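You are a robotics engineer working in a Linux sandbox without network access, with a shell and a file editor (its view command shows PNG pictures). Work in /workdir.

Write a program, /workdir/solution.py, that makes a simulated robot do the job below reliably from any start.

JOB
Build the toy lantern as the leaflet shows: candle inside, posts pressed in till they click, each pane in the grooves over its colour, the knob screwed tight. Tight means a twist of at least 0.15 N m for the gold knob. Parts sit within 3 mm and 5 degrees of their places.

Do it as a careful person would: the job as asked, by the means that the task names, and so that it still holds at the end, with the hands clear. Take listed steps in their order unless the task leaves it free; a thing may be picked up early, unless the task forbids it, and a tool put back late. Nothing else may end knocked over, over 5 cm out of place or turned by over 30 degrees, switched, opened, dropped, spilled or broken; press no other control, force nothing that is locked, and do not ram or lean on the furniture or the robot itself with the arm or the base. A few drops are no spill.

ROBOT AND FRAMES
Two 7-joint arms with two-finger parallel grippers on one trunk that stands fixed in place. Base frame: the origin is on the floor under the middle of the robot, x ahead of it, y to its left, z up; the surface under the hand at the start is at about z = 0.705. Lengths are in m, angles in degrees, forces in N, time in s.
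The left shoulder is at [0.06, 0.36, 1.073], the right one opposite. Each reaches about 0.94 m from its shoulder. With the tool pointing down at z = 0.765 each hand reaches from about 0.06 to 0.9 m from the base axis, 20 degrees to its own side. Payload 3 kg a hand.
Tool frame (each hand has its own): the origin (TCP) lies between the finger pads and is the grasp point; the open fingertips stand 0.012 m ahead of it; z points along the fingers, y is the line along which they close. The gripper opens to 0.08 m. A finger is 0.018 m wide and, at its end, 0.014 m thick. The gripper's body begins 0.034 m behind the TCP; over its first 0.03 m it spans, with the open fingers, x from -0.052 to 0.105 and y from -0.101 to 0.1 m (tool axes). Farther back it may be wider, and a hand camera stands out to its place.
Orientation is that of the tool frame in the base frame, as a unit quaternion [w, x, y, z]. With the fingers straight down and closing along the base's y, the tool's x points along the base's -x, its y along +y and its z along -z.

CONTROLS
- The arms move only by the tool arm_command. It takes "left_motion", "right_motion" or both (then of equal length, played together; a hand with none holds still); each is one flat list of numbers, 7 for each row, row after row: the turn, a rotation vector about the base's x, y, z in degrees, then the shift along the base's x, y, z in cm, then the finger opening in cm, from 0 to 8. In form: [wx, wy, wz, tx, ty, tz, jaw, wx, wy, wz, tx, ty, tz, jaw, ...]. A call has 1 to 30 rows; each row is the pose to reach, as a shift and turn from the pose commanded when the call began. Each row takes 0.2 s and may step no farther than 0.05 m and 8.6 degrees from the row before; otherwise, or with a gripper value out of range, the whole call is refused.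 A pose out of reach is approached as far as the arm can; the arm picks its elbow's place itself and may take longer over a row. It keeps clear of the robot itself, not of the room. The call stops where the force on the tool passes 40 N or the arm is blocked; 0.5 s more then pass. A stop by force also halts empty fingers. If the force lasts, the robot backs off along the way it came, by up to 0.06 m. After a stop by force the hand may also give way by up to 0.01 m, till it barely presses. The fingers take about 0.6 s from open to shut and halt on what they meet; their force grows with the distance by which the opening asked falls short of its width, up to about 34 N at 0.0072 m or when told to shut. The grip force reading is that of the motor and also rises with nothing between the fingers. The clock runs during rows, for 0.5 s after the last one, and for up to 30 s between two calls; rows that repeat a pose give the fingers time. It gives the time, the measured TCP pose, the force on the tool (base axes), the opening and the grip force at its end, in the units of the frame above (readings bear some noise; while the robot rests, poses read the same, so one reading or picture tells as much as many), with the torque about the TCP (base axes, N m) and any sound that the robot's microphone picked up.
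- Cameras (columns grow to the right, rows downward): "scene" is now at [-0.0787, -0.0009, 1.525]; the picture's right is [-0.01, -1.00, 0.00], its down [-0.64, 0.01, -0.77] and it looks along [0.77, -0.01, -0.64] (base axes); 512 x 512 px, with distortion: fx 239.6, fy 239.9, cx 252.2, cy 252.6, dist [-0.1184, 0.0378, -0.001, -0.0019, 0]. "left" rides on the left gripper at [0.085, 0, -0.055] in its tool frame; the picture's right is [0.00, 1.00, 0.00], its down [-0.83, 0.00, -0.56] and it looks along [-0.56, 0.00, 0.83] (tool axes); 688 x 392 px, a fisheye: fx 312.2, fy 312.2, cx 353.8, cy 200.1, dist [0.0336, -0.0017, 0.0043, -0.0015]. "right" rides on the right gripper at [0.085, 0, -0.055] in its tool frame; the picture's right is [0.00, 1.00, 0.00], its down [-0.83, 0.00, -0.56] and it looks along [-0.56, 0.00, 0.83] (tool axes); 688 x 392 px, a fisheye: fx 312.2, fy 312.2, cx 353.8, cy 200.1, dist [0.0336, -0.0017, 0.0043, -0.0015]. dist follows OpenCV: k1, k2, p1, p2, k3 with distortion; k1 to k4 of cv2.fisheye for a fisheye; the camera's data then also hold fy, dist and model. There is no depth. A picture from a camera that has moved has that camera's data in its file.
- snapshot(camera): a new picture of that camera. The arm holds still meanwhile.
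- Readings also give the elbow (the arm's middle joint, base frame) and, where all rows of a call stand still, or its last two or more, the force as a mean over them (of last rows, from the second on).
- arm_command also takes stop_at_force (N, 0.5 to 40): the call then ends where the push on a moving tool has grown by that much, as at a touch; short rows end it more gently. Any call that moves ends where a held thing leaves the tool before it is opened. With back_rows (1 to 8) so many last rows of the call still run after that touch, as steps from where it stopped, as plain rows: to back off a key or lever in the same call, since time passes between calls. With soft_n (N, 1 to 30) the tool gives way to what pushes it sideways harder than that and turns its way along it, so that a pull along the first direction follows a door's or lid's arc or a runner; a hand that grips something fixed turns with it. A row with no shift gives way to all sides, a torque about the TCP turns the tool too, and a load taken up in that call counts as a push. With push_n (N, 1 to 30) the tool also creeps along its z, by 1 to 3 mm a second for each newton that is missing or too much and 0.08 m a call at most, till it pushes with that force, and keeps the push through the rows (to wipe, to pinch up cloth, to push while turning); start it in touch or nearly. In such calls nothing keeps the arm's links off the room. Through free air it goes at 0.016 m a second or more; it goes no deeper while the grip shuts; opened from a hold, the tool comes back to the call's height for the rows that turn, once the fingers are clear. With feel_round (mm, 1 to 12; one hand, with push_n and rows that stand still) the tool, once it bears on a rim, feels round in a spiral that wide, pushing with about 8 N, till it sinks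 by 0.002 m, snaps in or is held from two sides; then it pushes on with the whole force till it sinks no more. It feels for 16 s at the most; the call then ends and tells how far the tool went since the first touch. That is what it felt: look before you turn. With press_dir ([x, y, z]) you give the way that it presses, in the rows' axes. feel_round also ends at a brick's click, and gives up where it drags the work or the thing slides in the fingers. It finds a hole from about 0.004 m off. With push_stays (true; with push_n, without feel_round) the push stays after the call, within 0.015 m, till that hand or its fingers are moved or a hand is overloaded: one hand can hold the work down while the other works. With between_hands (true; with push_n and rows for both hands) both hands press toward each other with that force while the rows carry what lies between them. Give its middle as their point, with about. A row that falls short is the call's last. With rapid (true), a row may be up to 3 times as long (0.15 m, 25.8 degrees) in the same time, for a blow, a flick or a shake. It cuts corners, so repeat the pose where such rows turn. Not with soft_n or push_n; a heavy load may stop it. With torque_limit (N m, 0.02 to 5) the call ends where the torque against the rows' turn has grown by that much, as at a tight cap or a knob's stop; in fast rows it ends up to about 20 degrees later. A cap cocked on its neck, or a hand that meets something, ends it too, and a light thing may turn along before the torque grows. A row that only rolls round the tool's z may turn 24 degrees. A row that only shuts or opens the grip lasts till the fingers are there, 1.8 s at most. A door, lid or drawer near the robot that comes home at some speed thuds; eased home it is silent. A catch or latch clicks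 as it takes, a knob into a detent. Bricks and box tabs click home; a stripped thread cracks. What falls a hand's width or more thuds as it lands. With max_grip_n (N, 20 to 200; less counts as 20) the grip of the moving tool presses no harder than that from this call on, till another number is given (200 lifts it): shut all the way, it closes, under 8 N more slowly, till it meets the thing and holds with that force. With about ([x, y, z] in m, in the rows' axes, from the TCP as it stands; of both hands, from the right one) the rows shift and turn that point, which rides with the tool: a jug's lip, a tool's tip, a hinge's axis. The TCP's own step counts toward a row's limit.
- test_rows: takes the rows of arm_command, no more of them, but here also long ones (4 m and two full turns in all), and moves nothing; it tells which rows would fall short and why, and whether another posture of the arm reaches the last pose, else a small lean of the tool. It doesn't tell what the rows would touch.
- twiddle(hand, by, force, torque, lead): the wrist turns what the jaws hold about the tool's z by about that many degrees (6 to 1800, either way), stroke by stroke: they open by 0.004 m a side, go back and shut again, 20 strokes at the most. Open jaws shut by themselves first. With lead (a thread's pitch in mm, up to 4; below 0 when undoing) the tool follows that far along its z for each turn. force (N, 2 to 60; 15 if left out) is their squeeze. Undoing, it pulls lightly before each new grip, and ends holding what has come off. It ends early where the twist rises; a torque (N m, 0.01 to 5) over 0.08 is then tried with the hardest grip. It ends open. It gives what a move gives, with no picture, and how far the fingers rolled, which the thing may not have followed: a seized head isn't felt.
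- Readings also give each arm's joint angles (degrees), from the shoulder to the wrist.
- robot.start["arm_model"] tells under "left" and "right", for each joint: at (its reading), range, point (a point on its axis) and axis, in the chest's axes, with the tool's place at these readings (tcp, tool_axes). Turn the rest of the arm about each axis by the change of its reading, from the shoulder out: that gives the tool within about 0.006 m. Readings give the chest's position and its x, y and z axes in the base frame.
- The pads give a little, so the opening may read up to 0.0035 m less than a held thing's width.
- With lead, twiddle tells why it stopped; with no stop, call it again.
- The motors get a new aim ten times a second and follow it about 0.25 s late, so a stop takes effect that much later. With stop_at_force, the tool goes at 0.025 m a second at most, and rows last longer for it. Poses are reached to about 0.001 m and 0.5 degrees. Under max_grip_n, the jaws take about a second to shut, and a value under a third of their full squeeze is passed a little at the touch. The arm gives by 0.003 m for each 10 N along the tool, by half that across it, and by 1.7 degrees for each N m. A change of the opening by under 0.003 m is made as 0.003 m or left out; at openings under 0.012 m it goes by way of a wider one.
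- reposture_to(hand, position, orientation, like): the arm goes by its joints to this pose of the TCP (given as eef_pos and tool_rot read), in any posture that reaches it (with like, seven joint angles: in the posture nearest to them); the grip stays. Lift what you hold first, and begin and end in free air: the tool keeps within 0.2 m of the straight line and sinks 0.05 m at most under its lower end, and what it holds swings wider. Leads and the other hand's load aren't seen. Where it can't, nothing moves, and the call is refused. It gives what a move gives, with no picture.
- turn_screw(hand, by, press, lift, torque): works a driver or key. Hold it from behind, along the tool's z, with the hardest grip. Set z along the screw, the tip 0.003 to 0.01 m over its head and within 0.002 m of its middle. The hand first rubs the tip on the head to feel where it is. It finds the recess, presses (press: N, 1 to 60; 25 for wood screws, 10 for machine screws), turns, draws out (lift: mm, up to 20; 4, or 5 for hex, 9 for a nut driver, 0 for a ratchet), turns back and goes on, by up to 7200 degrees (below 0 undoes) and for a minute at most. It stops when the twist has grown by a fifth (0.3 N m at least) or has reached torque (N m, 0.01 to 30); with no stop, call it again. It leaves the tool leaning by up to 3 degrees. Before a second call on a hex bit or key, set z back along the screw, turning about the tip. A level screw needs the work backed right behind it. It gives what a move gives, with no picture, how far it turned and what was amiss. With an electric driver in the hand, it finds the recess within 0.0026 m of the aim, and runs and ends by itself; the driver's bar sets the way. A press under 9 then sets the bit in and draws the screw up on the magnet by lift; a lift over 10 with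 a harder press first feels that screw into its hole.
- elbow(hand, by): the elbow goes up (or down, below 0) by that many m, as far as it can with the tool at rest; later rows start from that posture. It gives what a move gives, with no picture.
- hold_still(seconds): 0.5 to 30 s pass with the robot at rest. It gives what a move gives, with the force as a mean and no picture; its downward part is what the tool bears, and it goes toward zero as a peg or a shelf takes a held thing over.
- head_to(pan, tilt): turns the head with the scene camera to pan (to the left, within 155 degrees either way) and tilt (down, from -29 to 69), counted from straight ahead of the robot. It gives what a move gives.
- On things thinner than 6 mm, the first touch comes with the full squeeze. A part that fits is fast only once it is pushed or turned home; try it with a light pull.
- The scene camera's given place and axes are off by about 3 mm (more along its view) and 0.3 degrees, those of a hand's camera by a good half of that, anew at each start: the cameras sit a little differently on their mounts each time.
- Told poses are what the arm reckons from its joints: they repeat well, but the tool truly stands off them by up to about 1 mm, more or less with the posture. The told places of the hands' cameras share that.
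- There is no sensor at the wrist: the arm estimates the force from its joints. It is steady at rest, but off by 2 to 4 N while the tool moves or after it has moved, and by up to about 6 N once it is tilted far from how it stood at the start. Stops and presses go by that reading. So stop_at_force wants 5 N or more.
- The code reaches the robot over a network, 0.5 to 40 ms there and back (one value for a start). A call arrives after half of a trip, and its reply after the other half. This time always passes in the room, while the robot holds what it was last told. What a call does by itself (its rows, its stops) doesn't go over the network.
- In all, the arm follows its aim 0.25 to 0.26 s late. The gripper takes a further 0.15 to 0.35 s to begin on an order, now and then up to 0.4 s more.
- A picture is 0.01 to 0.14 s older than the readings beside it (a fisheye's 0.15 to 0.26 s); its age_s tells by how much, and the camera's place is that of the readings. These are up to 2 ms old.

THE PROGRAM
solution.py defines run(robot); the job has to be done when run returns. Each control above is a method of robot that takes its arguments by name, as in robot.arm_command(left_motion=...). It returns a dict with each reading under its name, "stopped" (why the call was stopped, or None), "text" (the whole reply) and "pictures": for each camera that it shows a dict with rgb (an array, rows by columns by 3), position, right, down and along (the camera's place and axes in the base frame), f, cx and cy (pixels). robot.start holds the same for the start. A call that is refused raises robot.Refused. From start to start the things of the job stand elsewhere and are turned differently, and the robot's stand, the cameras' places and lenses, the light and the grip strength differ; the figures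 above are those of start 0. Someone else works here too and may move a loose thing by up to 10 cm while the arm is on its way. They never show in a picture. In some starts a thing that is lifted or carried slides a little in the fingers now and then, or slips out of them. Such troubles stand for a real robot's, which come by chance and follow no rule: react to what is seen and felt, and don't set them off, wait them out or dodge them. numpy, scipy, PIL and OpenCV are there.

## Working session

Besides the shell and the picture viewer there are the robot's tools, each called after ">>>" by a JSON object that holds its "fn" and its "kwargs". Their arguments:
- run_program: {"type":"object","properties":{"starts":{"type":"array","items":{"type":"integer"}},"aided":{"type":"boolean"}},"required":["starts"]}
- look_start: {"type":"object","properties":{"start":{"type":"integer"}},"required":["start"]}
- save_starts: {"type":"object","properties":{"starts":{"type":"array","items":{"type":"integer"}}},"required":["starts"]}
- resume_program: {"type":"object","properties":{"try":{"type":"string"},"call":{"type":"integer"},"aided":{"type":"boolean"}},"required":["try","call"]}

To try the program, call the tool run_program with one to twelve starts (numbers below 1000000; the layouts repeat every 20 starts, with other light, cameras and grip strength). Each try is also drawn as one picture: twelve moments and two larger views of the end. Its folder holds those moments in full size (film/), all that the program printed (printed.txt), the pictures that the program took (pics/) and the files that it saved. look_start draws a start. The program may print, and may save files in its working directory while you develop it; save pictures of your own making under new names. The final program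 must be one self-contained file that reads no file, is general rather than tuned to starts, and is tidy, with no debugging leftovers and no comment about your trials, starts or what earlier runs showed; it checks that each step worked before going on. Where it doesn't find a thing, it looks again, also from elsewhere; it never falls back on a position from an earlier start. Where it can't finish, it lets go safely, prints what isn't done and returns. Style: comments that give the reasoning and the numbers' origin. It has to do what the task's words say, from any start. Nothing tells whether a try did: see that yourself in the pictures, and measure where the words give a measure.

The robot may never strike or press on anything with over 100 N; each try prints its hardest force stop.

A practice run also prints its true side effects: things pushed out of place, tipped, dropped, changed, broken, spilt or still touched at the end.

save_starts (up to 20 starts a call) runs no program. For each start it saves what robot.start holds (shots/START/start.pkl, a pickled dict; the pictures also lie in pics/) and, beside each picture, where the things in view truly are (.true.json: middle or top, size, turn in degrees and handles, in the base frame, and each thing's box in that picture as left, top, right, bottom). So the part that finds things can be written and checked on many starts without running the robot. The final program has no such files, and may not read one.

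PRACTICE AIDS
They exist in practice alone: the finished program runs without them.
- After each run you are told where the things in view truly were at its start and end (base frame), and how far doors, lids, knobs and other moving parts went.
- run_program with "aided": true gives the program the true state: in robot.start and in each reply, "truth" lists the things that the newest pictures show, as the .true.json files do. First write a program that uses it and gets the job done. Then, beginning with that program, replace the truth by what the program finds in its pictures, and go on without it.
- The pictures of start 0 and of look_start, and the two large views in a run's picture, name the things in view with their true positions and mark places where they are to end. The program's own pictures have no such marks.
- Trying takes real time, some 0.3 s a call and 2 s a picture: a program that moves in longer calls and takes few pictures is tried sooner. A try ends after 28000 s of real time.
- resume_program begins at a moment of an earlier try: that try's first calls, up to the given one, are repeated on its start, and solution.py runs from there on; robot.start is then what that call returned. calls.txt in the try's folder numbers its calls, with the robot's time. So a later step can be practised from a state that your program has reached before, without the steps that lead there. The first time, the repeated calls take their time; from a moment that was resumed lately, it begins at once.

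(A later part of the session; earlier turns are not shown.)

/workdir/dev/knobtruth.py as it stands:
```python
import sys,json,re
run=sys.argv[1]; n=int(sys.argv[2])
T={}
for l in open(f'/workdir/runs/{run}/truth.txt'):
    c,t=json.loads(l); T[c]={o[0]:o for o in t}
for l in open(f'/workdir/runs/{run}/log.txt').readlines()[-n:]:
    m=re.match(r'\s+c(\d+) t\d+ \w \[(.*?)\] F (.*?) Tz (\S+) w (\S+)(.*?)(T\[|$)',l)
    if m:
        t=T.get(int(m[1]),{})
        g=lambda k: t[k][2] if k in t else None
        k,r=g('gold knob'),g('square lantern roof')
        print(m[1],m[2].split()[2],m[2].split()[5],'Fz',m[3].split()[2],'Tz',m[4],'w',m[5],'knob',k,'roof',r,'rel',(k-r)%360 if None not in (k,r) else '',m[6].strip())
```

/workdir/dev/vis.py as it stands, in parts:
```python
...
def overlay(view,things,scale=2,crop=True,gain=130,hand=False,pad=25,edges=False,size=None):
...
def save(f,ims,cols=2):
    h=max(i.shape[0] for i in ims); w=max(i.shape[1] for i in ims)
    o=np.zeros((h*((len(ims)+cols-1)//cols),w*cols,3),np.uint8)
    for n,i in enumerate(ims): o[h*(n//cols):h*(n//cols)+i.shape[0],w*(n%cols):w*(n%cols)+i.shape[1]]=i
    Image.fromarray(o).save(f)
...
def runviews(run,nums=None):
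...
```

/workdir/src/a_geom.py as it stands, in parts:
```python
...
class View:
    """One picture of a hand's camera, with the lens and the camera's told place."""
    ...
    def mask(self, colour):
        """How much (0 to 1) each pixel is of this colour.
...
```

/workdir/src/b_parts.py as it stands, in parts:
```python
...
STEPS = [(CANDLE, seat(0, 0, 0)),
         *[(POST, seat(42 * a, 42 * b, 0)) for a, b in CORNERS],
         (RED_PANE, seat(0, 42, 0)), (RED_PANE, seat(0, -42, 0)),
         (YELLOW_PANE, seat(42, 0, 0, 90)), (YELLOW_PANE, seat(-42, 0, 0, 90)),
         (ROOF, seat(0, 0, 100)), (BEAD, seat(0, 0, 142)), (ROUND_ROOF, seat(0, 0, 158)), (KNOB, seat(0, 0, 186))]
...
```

```bash
cd /workdir && cat dev/show.py dev/vis.py; python3 dev/show.py 024_start102 knob 78 79 76 77
```

```text
# show.py run kind view [view..]: overlay of the logged refine result + mask
exec(open('/workdir/dev/vis.py').read())
import re
run,name=sys.argv[1:3]; ns=[int(a) for a in sys.argv[3:]]
K={k.name:k for k,_ in STEPS}[name]; V=runviews(run,ns); ims=[]
for n in ns:
    l=[l for l in open(f'/workdir/runs/{run}/log.txt') if re.match(rf'\s+refine {name} \[(\d+, )?{n}\]',l)][0]
    a=[float(x) for x in l.split('] [')[1].split(']')[0].split()]
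    p=pose(np.array(a[:3])/1000,turn(a[3],a[4],0)@turn(z=a[5])); v=V[n]
    ims.append(overlay(v,[(K.shape,p)],size=400,pad=50,gain=170))
    w=View.__new__(View); w.__dict__=dict(v.__dict__); w.rgb=np.dstack([v.mask(K.shape[0].colour)]*3)
    ims.append(overlay(w,[(K.shape,p)],size=400,pad=50,gain=200))
save('/tmp/a.png',ims,4)
import sys,glob,pickle,json,os
import numpy as np, cv2
from PIL import Image
G={}
src=''.join(open(f).read() for f in sorted(glob.glob('/workdir/src/*.py')))
exec(compile(src,'src_all','exec'),globals())
def loadpic(f):
    if f.endswith('.pkl'): return list(pickle.load(open(f,'rb'))['pictures'].values())[0]
    p=json.load(open(f[:-4]+'.json')); p['rgb']=np.array(Image.open(f).convert('RGB')); return p
def overlay(view,things,scale=2,crop=True,gain=130,hand=False,pad=25,edges=False,size=None):
    im=np.clip(view.rgb**0.8*gain,0,255).astype(np.uint8)
    P=[]
    for shape,place in things+([([p for p,_ in view.hand[1:]],view.tool)] if hand else []):
        for pc in shape:
            pts,px,n=outline(view,pc,place,2.0)
            hid=view.hidden(carry(place,pts),[(o,place) for o in shape if o is not pc],pc.colour) if pc.colour!='hand' else np.zeros(len(px),bool)
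            P.append((px,hid))
    allp=np.concatenate([p for p,h in P])
    x0,y0,x1,y1=0,0,im.shape[1],im.shape[0]
    if crop:
        x0,y0=np.maximum(allp.min(0)-pad,0).astype(int); x1,y1=np.minimum(allp.max(0)+pad,[x1,y1]).astype(int)
    if size: scale=size/max(x1-x0,y1-y0)
    im=cv2.resize(im[y0:y1,x0:x1],None,fx=scale,fy=scale,interpolation=cv2.INTER_CUBIC)
    for px,hid in P:
        for p,h in zip(px,hid):
            q=((p-[x0,y0]+.5)*scale-.5)
            if abs(q).max()<5000: cv2.circle(im,(int(q[0]*16),int(q[1]*16)),14 if not h else 6,(0,255,255) if not h else (0,0,255),-1,cv2.LINE_AA,4)
    return im[::-1,::-1]
def save(f,ims,cols=2):
    h=max(i.shape[0] for i in ims); w=max(i.shape[1] for i in ims)
    o=np.zeros((h*((len(ims)+cols-1)//cols),w*cols,3),np.uint8)
    for n,i in enumerate(ims): o[h*(n//cols):h*(n//cols)+i.shape[0],w*(n%cols):w*(n%cols)+i.shape[1]]=i
    Image.fromarray(o).save(f)
def p6(T): return np.round(np.r_[T[:3,3]*1000,turn_of(T[:3,:3]@turn(z=-yaw_of(T)))[:2],yaw_of(T)],2)
np.set_printoptions(suppress=True,linewidth=200)
def runviews(run,nums=None):
    d=glob.glob(f'/workdir/runs/{run}*')[0] if not os.path.isdir(run) else run
    fs=[f for f in sorted(glob.glob(d+'/pics/*.png'),key=lambda f:int(os.path.basename(f).split('_')[0])) if not os.path.basename(f).startswith('000')]
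    out={}
    for l,f in zip(open(d+'/views.txt'),fs):
        n,h,w,m=json.loads(l)[:4]
        if nums is None or n in nums: out[n]=View(loadpic(f),w,np.array(m))
    return outTraceback (most recent call last):
  File "/workdir/dev/show.py", line 7, in <module>
    l=[l for l in open(f'/workdir/runs/{run}/log.txt') if re.match(rf'\s+refine {name} \[(\d+, )?{n}\]',l)][0]
      ~~~~~~~~~~~~~~~~~~~~~~~~~~~~~~~~~~~~~~~~~~~~~~~~~~~~~~~~~~~~~~~~~~~~~~~~~~~~~~~~~~~~~~~~~~~~~~~~~~~~~^^^
IndexError: list index out of range
```

```bash
cd /workdir && cat > dev/showfit.py <<'EOF'
# showfit.py run kind who view..: overlay of logged fits (tool-frame fits need the grip from states)
exec(open('/workdir/dev/vis.py').read())
import base64
run,name=sys.argv[1:3]; ns=[int(a) for a in sys.argv[3:]]
K={k.name:k for k,_ in STEPS}[name]; V=runviews(run,ns); ims=[]
S=[l.split() for l in open(f'/workdir/runs/{run}/states.txt')]
grips=[h['grip'] for l in S if l[1]=='aim' for h in pickle.loads(base64.b64decode(l[2]))['hands'] if h['holds'] and h['holds'][0]==name]
F=[json.loads(l) for l in open(f'/workdir/runs/{run}/fits.txt')]
for n in ns:
    v=V[n]
    for f in F:
        if f[0]=='see_grip' and f[1]==[n]:
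            ims.append(overlay(v,[(K.shape,np.array(f[3])@grips[-1])],size=400,pad=40,gain=150,hand=False))
    w=View.__new__(View); w.__dict__=dict(v.__dict__); w.rgb=np.dstack([v.mask(K.shape[0].colour)]*3)
    ims.append(overlay(w,[(K.shape,v.tool@grips[-1])],size=400,pad=40,gain=200))
save('/tmp/a.png',ims,3)
EOF
python3 dev/showfit.py 024_start102 knob 78 79
```

```text
(no output)
```

View /tmp/a.png

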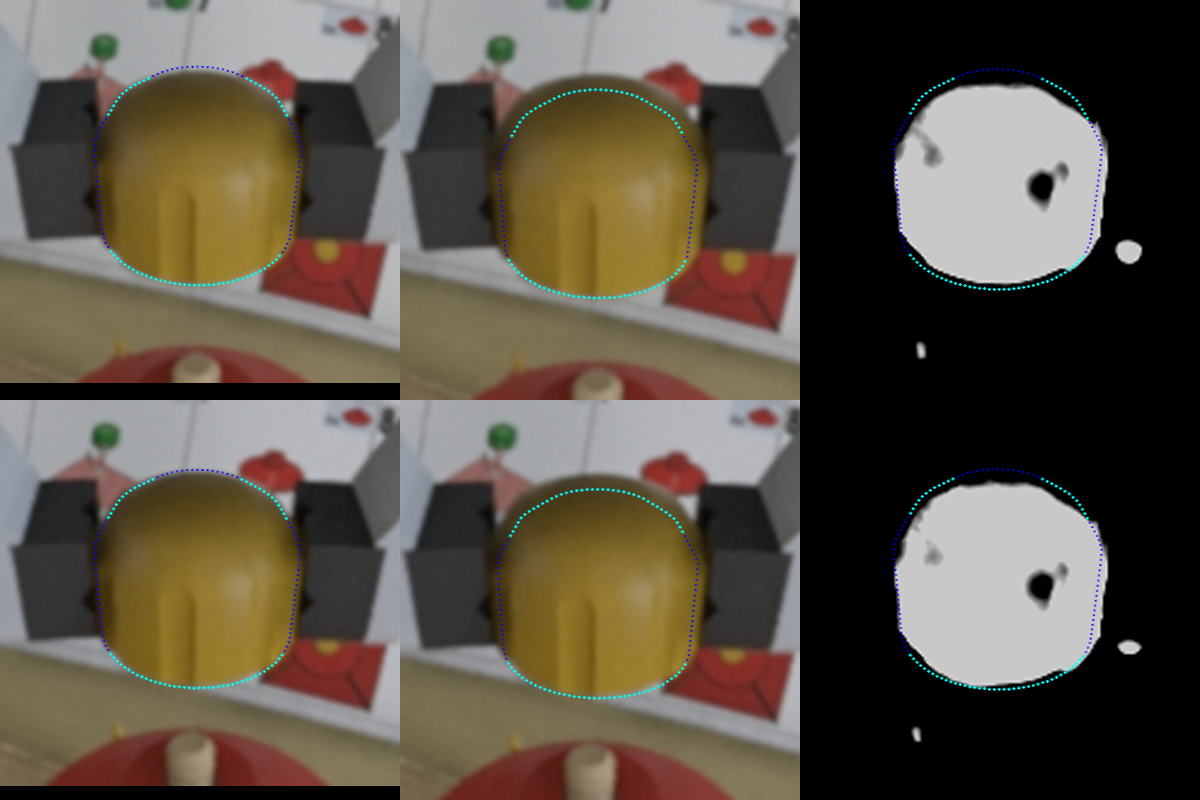

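```bash
cd /workdir && for s in 101 119 105 106 107; do echo == $s; python3 dev/knobtruth.py 024_start$s 34 | cut -c1-110 | head -24; done
```

```text
== 101
358 927.2 81.5 Fz 4.3 Tz 0.04 w 27.0 knob -180.0 roof -23.0 rel 203.0 
359 927.1 66.8 Fz 12.1 Tz -0.05 w 27.0 knob 166.0 roof -23.0 rel 189.0 
360 926.3 52.0 Fz 12.2 Tz 0.14 w 26.9 knob 155.0 roof -23.0 rel 178.0 
361 926.0 50.1 Fz 14.8 Tz 0.27 w 26.8 knob 154.0 roof -23.0 rel 177.0 
362 926.0 48.1 Fz 13.4 Tz 0.31 w 26.8 knob 152.0 roof -23.0 rel 175.0 
363 925.8 46.0 Fz 14.4 Tz 0.33 w 26.8 knob 151.0 roof -23.0 rel 174.0 
364 925.7 44.1 Fz 14.7 Tz 0.26 w 26.8 knob 149.0 roof -23.0 rel 172.0 
365 925.6 42.5 Fz 14.8 Tz 0.3 w 26.8 knob 148.0 roof -23.0 rel 171.0 
366 925.5 40.3 Fz 13.0 Tz 0.38 w 26.8 knob 146.0 roof -23.0 rel 169.0 
367 925.5 38.4 Fz 13.6 Tz 0.45 w 26.8 knob 145.0 roof -23.0 rel 168.0 
368 925.4 23.1 Fz 8.2 Tz 0.29 w 27.2 knob 142.0 roof -24.0 rel 166.0 
369 925.5 21.1 Fz 9.4 Tz 0.27 w 27.1 knob 142.0 roof -24.0 rel 166.0 
370 925.5 19.3 Fz 8.3 Tz 0.32 w 27.1 knob 142.0 roof -25.0 rel 167.0 
371 925.4 17.1 Fz 8.5 Tz 0.29 w 27.1 knob 142.0 roof -25.0 rel 167.0 
372 925.3 15.1 Fz 9.0 Tz 0.33 w 27.1 knob 141.0 roof -25.0 rel 166.0 
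373 925.2 13.1 Fz 8.9 Tz 0.36 w 27.1 knob 141.0 roof -25.0 rel 166.0 
374 925.0 10.9 Fz 8.2 Tz 0.29 w 27.2 knob 141.0 roof -25.0 rel 166.0 
375 924.9 9.2 Fz 8.3 Tz 0.26 w 27.2 knob 141.0 roof -25.0 rel 166.0 
376 924.7 11.2 Fz 6.5 Tz -0.09 w 27.4 knob 142.0 roof -23.0 rel 165.0 
377 924.7 11.1 Fz -1.2 Tz 0.02 w 32.3 knob 142.0 roof -23.0 rel 165.0 
378 924.7 11.1 Fz -1.1 Tz 0.03 w 45.4 knob 142.0 roof -23.0 rel 165.0 
379 950.8 11.6 Fz -1.4 Tz -0.18 w 45.4 knob 142.0 roof -23.0 rel 165.0 
381 1020.3 -0.2 Fz -3.3 Tz 0.04 w 36.0 knob 142.0 roof -23.0 rel 165.0 
382 1020.4 0.1 Fz 0.7 Tz -0.15 w 45.4 knob 142.0 roof -23.0 rel 165.0 
== 119
376 930.5 -140.0 Fz -0.2 Tz -0.11 w 27.4 knob 84.0 roof -84.0 rel 168.0 
377 929.7 80.2 Fz 6.3 Tz -0.05 w 27.4 knob -56.0 roof -84.0 rel 28.0 
378 929.6 65.3 Fz 11.0 Tz -0.02 w 27.4 knob -70.0 roof -84.0 rel 14.0 
379 929.5 50.5 Fz 15.0 Tz 0.13 w 27.4 knob -84.0 roof -84.0 rel 0.0 
380 929.5 48.6 Fz 12.8 Tz 0.16 w 27.4 knob -84.0 roof -84.0 rel 0.0 
381 929.8 46.5 Fz 14.0 Tz 0.21 w 27.0 knob -84.0 roof -84.0 rel 0.0 
382 929.8 44.4 Fz 13.8 Tz 0.11 w 27.0 knob -84.0 roof -84.0 rel 0.0 
383 929.8 42.5 Fz 11.5 Tz -0.01 w 27.0 knob -84.0 roof -84.0 rel 0.0 
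384 929.8 40.6 Fz 13.7 Tz -0.03 w 27.0 knob -84.0 roof -84.0 rel 0.0 
385 929.8 38.5 Fz 16.5 Tz 0.11 w 27.0 knob -85.0 roof -84.0 rel 359.0 
386 930.1 23.8 Fz 8.9 Tz 0.2 w 26.6 knob -94.0 roof -85.0 rel 351.0 
387 929.9 21.7 Fz 10.0 Tz 0.26 w 26.6 knob -95.0 roof -86.0 rel 351.0 
388 930.0 19.5 Fz 9.7 Tz 0.07 w 26.6 knob -96.0 roof -87.0 rel 351.0 
389 930.0 17.4 Fz 7.5 Tz 0.1 w 27.0 knob -96.0 roof -87.0 rel 351.0 
390 930.0 15.5 Fz 9.1 Tz 0.01 w 27.0 knob -96.0 roof -87.0 rel 351.0 
391 930.1 13.6 Fz 8.9 Tz -0.06 w 26.6 knob -96.0 roof -87.0 rel 351.0 
392 930.0 11.3 Fz 9.5 Tz 0.21 w 26.6 knob -96.0 roof -87.0 rel 351.0 
393 930.1 9.5 Fz 9.4 Tz 0.17 w 26.6 knob -96.0 roof -87.0 rel 351.0 
394 929.9 11.6 Fz 6.1 Tz -0.28 w 26.6 knob -94.0 roof -85.0 rel 351.0 
395 929.9 11.5 Fz -0.4 Tz -0.12 w 31.7 knob -94.0 roof -85.0 rel 351.0 
396 929.9 11.5 Fz -0.5 Tz -0.12 w 45.7 knob -94.0 roof -85.0 rel 351.0 
397 956.3 12.3 Fz -2.2 Tz -0.04 w 45.7 knob -94.0 roof -85.0 rel 351.0 
399 1019.9 0.0 Fz 1.8 Tz 0.13 w 45.0 knob -94.0 roof -85.0 rel 351.0 
400 1019.7 0.0 Fz -0.7 Tz 0.15 w 45.7 knob -94.0 roof -85.0 rel 351.0 
== 105
351 927.8 -78.2 Fz 5.4 Tz 0.03 w 26.9 knob -94.0 roof -33.0 rel 299.0 
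352 927.7 -93.1 Fz 10.7 Tz 0.12 w 26.9 knob -109.0 roof -33.0 rel 284.0 
353 927.1 -108.0 Fz 13.5 Tz 0.25 w 26.9 knob -121.0 roof -33.0 rel 272.0 
354 926.8 -110.0 Fz 15.0 Tz 0.32 w 26.9 knob -122.0 roof -33.0 rel 271.0 
355 926.6 -111.9 Fz 15.3 Tz 0.33 w 26.9 knob -123.0 roof -34.0 rel 271.0 
356 926.5 -113.8 Fz 14.1 Tz 0.38 w 26.9 knob -124.0 roof -34.0 rel 270.0 
357 926.1 -115.7 Fz 14.4 Tz 0.43 w 27.2 knob -125.0 roof -34.0 rel 269.0 
358 926.0 -117.5 Fz 13.0 Tz 0.39 w 27.2 knob -125.0 roof -34.0 rel 269.0 
359 925.5 -119.8 Fz 12.9 Tz 0.32 w 27.2 knob -126.0 roof -34.0 rel 268.0 
360 925.2 -121.6 Fz 13.0 Tz 0.31 w 27.4 knob -126.0 roof -34.0 rel 268.0 
361 924.9 -136.8 Fz 8.8 Tz 0.23 w 27.4 knob -131.0 roof -34.0 rel 263.0 
362 925.0 -138.8 Fz 8.9 Tz 0.29 w 27.4 knob -131.0 roof -34.0 rel 263.0 
363 925.0 -140.7 Fz 9.0 Tz 0.32 w 27.2 knob -131.0 roof -34.0 rel 263.0 
364 925.2 -142.8 Fz 10.0 Tz 0.32 w 27.2 knob -131.0 roof -34.0 rel 263.0 
365 925.1 -144.6 Fz 9.2 Tz 0.3 w 26.9 knob -131.0 roof -34.0 rel 263.0 
366 925.0 -146.8 Fz 8.4 Tz 0.42 w 26.9 knob -132.0 roof -34.0 rel 262.0 
367 925.0 -148.5 Fz 8.8 Tz 0.42 w 26.9 knob -133.0 roof -34.0 rel 261.0 
368 925.0 -150.2 Fz 9.2 Tz 0.47 w 26.9 knob -135.0 roof -35.0 rel 260.0 
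369 925.0 -148.7 Fz 6.1 Tz -0.1 w 26.9 knob -134.0 roof -33.0 rel 259.0 
370 925.0 -148.7 Fz 1.0 Tz 0.0 w 31.9 knob -134.0 roof -33.0 rel 259.0 
371 925.0 -148.7 Fz 0.8 Tz 0.0 w 45.9 knob -134.0 roof -33.0 rel 259.0 
372 953.1 -148.2 Fz -0.7 Tz -0.1 w 45.9 knob -134.0 roof -33.0 rel 259.0 
374 993.4 -77.7 Fz -0.1 Tz 0.06 w 45.9 knob -134.0 roof -33.0 rel 259.0 
375 1020.3 0.2 Fz 0.4 Tz 0.04 w 45.9 knob -134.0 roof -33.0 rel 259.0 
== 106
347 930.1 139.7 Fz 1.3 Tz -0.03 w 45.3 knob 91.0 roof -28.0 rel 119.0 
348 934.3 139.6 Fz 0.1 Tz 0.0 w 45.3 knob 91.0 roof -28.0 rel 119.0 
349 933.7 -59.6 Fz 2.9 Tz -0.12 w 45.3 knob 91.0 roof -28.0 rel 119.0 
350 934.7 70.4 Fz 2.4 Tz 0.03 w 45.3 knob 91.0 roof -28.0 rel 119.0 
351 930.3 69.6 Fz 0.6 Tz 0.02 w 45.3 knob 91.0 roof -28.0 rel 119.0 
352 930.0 69.5 Fz 0.7 Tz -0.07 w 26.9 knob 91.0 roof -27.0 rel 118.0 
353 929.3 -67.6 Fz 7.0 Tz 0.08 w 26.9 knob -46.0 roof -28.0 rel 342.0 
354 929.2 -82.7 Fz 11.4 Tz -0.05 w 26.9 knob -61.0 roof -28.0 rel 327.0 
355 929.1 -97.4 Fz 11.4 Tz 0.05 w 26.9 knob -76.0 roof -28.0 rel 312.0 
356 927.7 -112.2 Fz 8.7 Tz 0.24 w 26.9 knob -80.0 roof -28.0 rel 308.0 
357 927.5 -114.2 Fz 9.5 Tz 0.3 w 26.9 knob -80.0 roof -28.0 rel 308.0 
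358 927.5 -115.8 Fz 9.0 Tz 0.34 w 26.9 knob -81.0 roof -28.0 rel 307.0 
359 927.3 -118.2 Fz 8.5 Tz 0.25 w 27.1 knob -82.0 roof -28.0 rel 306.0 
360 927.2 -119.9 Fz 7.6 Tz 0.28 w 27.1 knob -84.0 roof -28.0 rel 304.0 
361 927.1 -122.2 Fz 10.1 Tz 0.14 w 27.1 knob -84.0 roof -28.0 rel 304.0 
362 926.9 -123.9 Fz 8.9 Tz 0.26 w 27.1 knob -84.0 roof -28.0 rel 304.0 
363 926.7 -126.3 Fz 9.2 Tz 0.28 w 27.1 knob -85.0 roof -29.0 rel 304.0 
364 926.6 -123.8 Fz 6.3 Tz -0.12 w 27.1 knob -83.0 roof -27.0 rel 304.0 
365 926.4 -123.9 Fz 0.6 Tz -0.08 w 32.2 knob -84.0 roof -28.0 rel 304.0 
366 926.4 -123.9 Fz 0.5 Tz -0.1 w 45.3 knob -84.0 roof -28.0 rel 304.0 
367 954.6 -123.4 Fz 2.2 Tz -0.05 w 45.3 knob -84.0 roof -28.0 rel 304.0 
369 1020.1 0.3 Fz 2.2 Tz -0.17 w 45.3 knob -84.0 roof -28.0 rel 304.0 
370 1019.8 -0.0 Fz -1.2 Tz 0.03 w 40.7 knob -84.0 roof -28.0 rel 304.0 
== 107
351 927.5 -68.1 Fz 4.8 Tz 0.03 w 27.1 knob 51.0 roof -40.0 rel 91.0 
352 927.1 -83.1 Fz 10.5 Tz -0.06 w 27.1 knob 37.0 roof -40.0 rel 77.0 
353 925.5 -97.9 Fz 11.5 Tz 0.2 w 27.2 knob 28.0 roof -41.0 rel 69.0 
354 925.1 -99.7 Fz 14.7 Tz 0.31 w 27.4 knob 27.0 roof -41.0 rel 68.0 
355 925.1 -101.4 Fz 14.0 Tz 0.24 w 27.4 knob 25.0 roof -41.0 rel 66.0 
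356 924.8 -103.6 Fz 13.6 Tz 0.29 w 27.5 knob 25.0 roof -41.0 rel 66.0 
357 924.7 -105.7 Fz 15.1 Tz 0.35 w 27.5 knob 24.0 roof -41.0 rel 65.0 
358 924.6 -107.5 Fz 13.5 Tz 0.34 w 27.5 knob 23.0 roof -41.0 rel 64.0 
359 924.6 -109.7 Fz 15.3 Tz 0.42 w 27.5 knob 21.0 roof -41.0 rel 62.0 
360 924.6 -111.5 Fz 14.1 Tz 0.36 w 27.5 knob 19.0 roof -41.0 rel 60.0 
361 924.7 -126.8 Fz 9.1 Tz 0.24 w 27.6 knob 15.0 roof -42.0 rel 57.0 
362 924.6 -128.6 Fz 9.4 Tz 0.25 w 27.6 knob 14.0 roof -43.0 rel 57.0 
363 924.8 -130.4 Fz 9.2 Tz 0.24 w 27.6 knob 13.0 roof -44.0 rel 57.0 
364 925.0 -132.4 Fz 10.8 Tz 0.32 w 27.5 knob 12.0 roof -44.0 rel 56.0 
365 925.0 -134.5 Fz 8.3 Tz 0.2 w 27.5 knob 10.0 roof -46.0 rel 56.0 
366 925.0 -136.4 Fz 10.7 Tz 0.19 w 27.5 knob 10.0 roof -46.0 rel 56.0 
367 925.1 -138.5 Fz 9.6 Tz 0.15 w 27.4 knob 9.0 roof -47.0 rel 56.0 
368 925.2 -140.6 Fz 8.9 Tz 0.24 w 27.4 knob 9.0 roof -47.0 rel 56.0 
369 925.2 -138.4 Fz 6.5 Tz -0.11 w 27.2 knob 10.0 roof -46.0 rel 56.0 
370 925.2 -138.5 Fz 0.2 Tz -0.03 w 32.2 knob 10.0 roof -46.0 rel 56.0 
371 925.2 -138.5 Fz 0.2 Tz -0.05 w 45.2 knob 10.0 roof -46.0 rel 56.0 
372 953.5 -138.1 Fz 0.9 Tz -0.13 w 45.2 knob 10.0 roof -46.0 rel 56.0 
374 995.2 -68.9 Fz 0.8 Tz 0.08 w 45.2 knob 10.0 roof -46.0 rel 56.0 
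375 1020.7 0.3 Fz 0.1 Tz -0.11 w 45.2 knob 10.0 roof -46.0 rel 56.0 
```

```bash
cd /workdir && awk '/> build_in knob/{f=1} f' runs/024_start103/log.txt | cut -c1-200 | sed -n '8,75p'
```

```text
    c277 t452 l [286.3 226.4 756.0 0.0 30.0 -0.1] F -0.6 1.8 -1.9 Tz 0.31 w 44.6   
   refine knob [75, 76] [286.5 226.7 705.7 0.0 0.0 0.0] d [1.1 -0.0 0.7 0.0 0.0 0.0] 0.85
   fit sight [76] [286.5 226.7 706.0 0.0 0.0 0.0] d [-0.1 0.1 0.3 0.0 0.0 0.0] 0.88
< sight True 
> grip left knob 
    c279 t452 l [285.9 226.4 750.5 0.0 30.0 -0.1] F -0.8 2.1 -0.8 Tz 0.47 w 44.6   
    c280 t454 l [287.2 226.1 722.6 0.1 30.0 -0.1] F -1.8 1.8 0.6 Tz 0.33 w 44.6   
    c281 t456 l [287.1 226.1 722.7 0.0 30.0 -0.1] F -1.8 1.8 0.5 Tz 0.33 w 27.1   
< grip True 
    c282 t457 l [286.4 226.0 746.4 0.1 30.0 -0.1] F -2.7 2.7 -0.7 Tz 0.2 w 27.1   T[-2, 0, 6] tilt 0
> aim left 
    c283 t461 l [522.3 80.9 973.5 -17.3 24.6 35.2] F -2.0 -0.2 1.9 Tz 0.16 w 27.1   T[-3, -1, 6] tilt 0
   fit see_grip [77] [521.7 81.2 973.5 -17.3 24.5 35.2] d [0.4 0.1 -0.3 0.0 0.0 0.0] 0.81
   fit see_grip [77] [521.5 81.1 973.7 -17.0 24.0 35.2] d [0.7 0.1 -0.4 0.0 -0.6 -0.0] 0.73
   fit see_lantern [77] [502.1 68.0 728.5 -0.0 -0.0 5.3] d [-0.1 1.1 -0.5 -0.0 -0.0 0.2] 0.94
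    c285 t462 l [503.9 67.8 967.1 -17.3 24.6 35.2] F -1.8 0.8 0.7 Tz 0.5 w 27.1   T[-2, 0, 6] tilt 0
   fit see_grip [78] [503.8 68.4 967.0 -17.3 24.5 35.2] d [-0.1 -0.0 0.1 0.0 -0.0 -0.0] 0.82
   fit see_grip [78] [503.5 68.2 967.2 -16.6 23.5 35.2] d [0.4 0.0 0.0 0.0 -1.2 -0.0] 0.84
   fit see_lantern [78] [502.5 68.2 729.0 -0.0 -0.0 5.3] d [0.4 0.1 0.0 -0.0 -0.0 -0.0] 0.92
> enter left 
    c287 t464 l [503.2 67.8 945.1 -17.3 24.6 35.2] F -0.6 2.5 0.9 Tz 0.52 w 27.1   T[-2, 1, 6] tilt 0
    c288 t466 l [503.2 68.9 945.1 -17.3 24.6 35.2] F -0.3 2.2 0.8 Tz 0.43 w 27.1   T[-2, 1, 6] tilt 0
    c289 t467 l [502.9 68.3 939.8 -17.3 24.6 35.2] F -0.7 2.7 1.5 Tz 0.44 w 27.1 row 5 (left hand): TOUCH  T[-2, 0, 5] tilt 0
< enter True 
> press_home left 
    c290 t468 l [502.9 68.3 939.8 -17.3 24.6 35.2] F -1.4 2.8 4.3 Tz 0.44 w 27.1   T[-2, 0, 5] tilt 0
    c291 t469 l [503.3 68.3 939.7 2.4 30.0 -4.6] F -3.3 3.2 4.0 Tz 0.43 w 27.1   T[-2, 1, 6] tilt 0
< press_home True 
> let_go left
    c292 t471 l [503.3 68.5 939.7 2.4 30.0 -4.6] F -1.7 4.6 -0.6 Tz 0.43 w 32.0   
    c293 t472 l [503.3 68.5 939.7 2.4 30.0 -4.6] F -1.7 4.7 -0.6 Tz 0.42 w 45.9   
    c294 t474 l [503.4 69.1 968.3 2.4 30.0 -4.6] F -0.3 2.9 -1.3 Tz 0.03 w 45.9   
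> see_home left knob  
> inspect left knob 
   fit see_lantern [79] [502.2 68.7 729.1 -0.0 -0.0 5.0] d [-0.3 0.6 0.1 -0.0 -0.0 -0.3] 0.65
   fit inspect [79] [502.0 69.1 924.7 -0.0 -0.0 5.0] d [-0.0 0.3 9.6 -0.0 0.0 -0.0] 0.96
< inspect 9.6 
> take_again knob 
    c296 t477 l [502.2 68.5 979.7 0.1 0.1 -25.1] F 0.2 0.4 0.0 Tz 0.1 w 45.9   
   fit see_lantern [80] [502.3 68.7 728.6 -0.1 -0.1 5.0] d [0.2 -0.1 -0.4 -0.1 -0.1 0.0] 0.87
> grip left knob 
    c298 t478 l [502.3 68.1 974.8 -0.2 -0.3 -25.0] F 1.3 1.0 0.6 Tz 0.27 w 45.9   
    c299 t480 l [502.0 69.3 938.1 -0.2 -0.3 -25.0] F -0.2 1.8 -0.6 Tz 0.17 w 45.9   
    c300 t482 l [502.0 69.3 938.0 -0.0 -0.2 -25.0] F 0.0 1.6 -0.6 Tz 0.17 w 26.4   
< grip True 
> screw left
    c301 t484 l [503.1 68.9 937.2 -0.1 -0.1 174.8] F 1.8 -0.5 2.9 Tz 0.31 w 26.4   T[-1, 0, 4] tilt 0
    c302 t485 l [502.7 68.2 937.0 -0.1 -0.2 139.9] F 0.2 -2.7 5.9 Tz 0.16 w 26.4   T[-1, 0, 4] tilt 0
> regrip left 
    c303 t487 l [502.8 68.1 937.0 -0.2 -0.2 139.8] F -0.6 -1.2 -0.3 Tz 0.14 w 45.5   
    c304 t488 l [500.8 70.8 940.6 0.3 0.4 139.7] F -0.2 -1.0 -1.2 Tz 0.12 w 45.5   
    c305 t490 l [501.1 70.5 940.8 -0.2 -0.0 -60.0] F -1.8 1.2 -0.6 Tz 0.03 w 45.5   
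    c306 t491 l [501.3 70.2 940.0 0.4 -0.1 70.7] F -0.9 -1.4 -0.1 Tz 0.03 w 45.5   
    c307 t492 l [502.5 69.4 937.7 0.1 -0.1 69.4] F -0.2 0.4 -0.3 Tz 0.12 w 45.5   
    c308 t494 l [502.1 69.5 937.6 0.0 0.0 69.4] F -0.2 0.1 -0.1 Tz 0.19 w 27.1   T[1, 0, 5] tilt 0
    c309 t496 l [502.1 68.1 937.1 -0.0 -0.2 -90.6] F 0.6 -0.9 5.4 Tz 0.11 w 27.1   T[1, 0, 4] tilt 0
    c310 t498 l [502.1 69.0 936.5 -0.1 -0.1 140.1] F -1.9 0.0 5.2 Tz 0.18 w 27.1   T[1, -1, 5] tilt 0
> regrip left 
    c311 t500 l [502.2 69.1 936.6 -0.1 -0.1 140.2] F -0.3 -1.1 0.5 Tz 0.16 w 45.9   
    c312 t501 l [501.1 68.8 940.1 0.3 -0.1 140.2] F -0.2 -1.1 0.8 Tz 0.01 w 45.9   
    c313 t502 l [502.2 69.9 939.4 -0.3 0.0 -59.5] F 0.0 -0.4 1.8 Tz 0.0 w 45.9   
    c314 t504 l [501.5 69.7 939.7 0.1 -0.2 70.0] F 1.8 0.4 1.0 Tz 0.11 w 45.9   
    c315 t505 l [501.8 69.2 936.9 0.1 -0.2 69.9] F 0.1 0.5 1.4 Tz 0.19 w 45.9   
    c316 t507 l [501.7 68.9 936.9 0.1 0.3 69.9] F 1.2 0.5 1.2 Tz 0.26 w 26.7   T[0, 0, 5] tilt 0
    c317 t509 l [502.5 68.8 936.1 -0.0 -0.2 -90.3] F -1.2 -0.1 6.1 Tz 0.2 w 26.7   T[0, -1, 4] tilt 0
    c318 t511 l [502.4 68.8 935.6 -0.3 -0.0 139.6] F 1.5 -0.2 2.2 Tz 0.05 w 26.7   T[0, 0, 5] tilt 0
> regrip left 
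    c319 t512 l [502.5 69.5 933.5 -0.3 -0.0 139.8] F 0.7 0.5 -1.0 Tz 0.12 w 45.9   
```

```bash
cd /workdir && ls runs | tr '\n' ' '; grep -l "w 0\.[0-9]" runs/*/log.txt; for r in $(grep -l "w 0\.[0-9]" runs/02*/log.txt); do echo == $r; grep -m1 -B4 -A1 "w 0\.[0-9]" $r | cut -c1-260; done
```

```text
002_start2 003_start2 004_start2 004_start5 005_start2 006_start2 007_start2 008_start2 009_start2 010_start2 011_start2 012_start2 013_start2 014_start2 015_start0 016_start21 016_start23 016_start24 016_start25 016_start26 016_start27 016_start28 016_start29 016_start30 016_start31 017_start40 017_start43 018_start40 018_start43 019_start43 020_start44 020_start45 020_start46 020_start47 020_start48 020_start49 020_start56 020_start63 021_start47 022_start101 022_start103 022_start116 023_start101 023_start103 023_start116 024_start101 024_start102 024_start103 024_start104 024_start105 024_start106 024_start107 024_start119 runs/007_start2/log.txt
runs/020_start47/log.txt
runs/022_start116/log.txt
== runs/020_start47/log.txt
   refine yellow pane [46, 47] [519.3 -310.8 709.7 -0.0 2.0 89.9] d [0.3 -0.2 -0.2 -0.1 0.0 -0.0] 0.97
    c165 t243 r [522.6 -310.8 827.1 0.2 -0.1 89.8] F -1.6 1.0 -0.9 Tz -0.03 w 22.0   
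    c166 t245 r [522.4 -311.0 797.4 -0.3 0.0 89.8] F -0.6 -0.1 -0.2 Tz 0.04 w 22.0   
    c167 t246 r [522.0 -311.0 797.4 -0.3 0.2 89.8] F -1.4 0.1 0.2 Tz 0.01 w 4.0   
    c168 t247 r [523.5 -311.4 821.2 -0.3 0.0 89.9] F -2.0 -0.3 0.8 Tz -0.27 w 0.0 row 4 (right hand): the held thing left the tool  
> fetch yellow pane
== runs/022_start116/log.txt
> aim left 
    c39 t69 l [437.8 349.9 887.6 0.3 -0.6 -28.4] F -0.7 -1.1 0.1 Tz -0.03 w 4.2 row 6 (left hand): the held thing left the tool ['heard: thud'] 
> fetch candle
> survey 
    c40 t71 l [459.8 419.9 1020.3 -0.3 15.1 -0.0] F -0.6 -3.5 -0.1 Tz -0.23 w 0.0   
    c41 t75 r [460.2 -121.0 1019.5 0.0 15.1 0.0] F 0.2 0.5 0.7 Tz 0.04 w 80.1   
```

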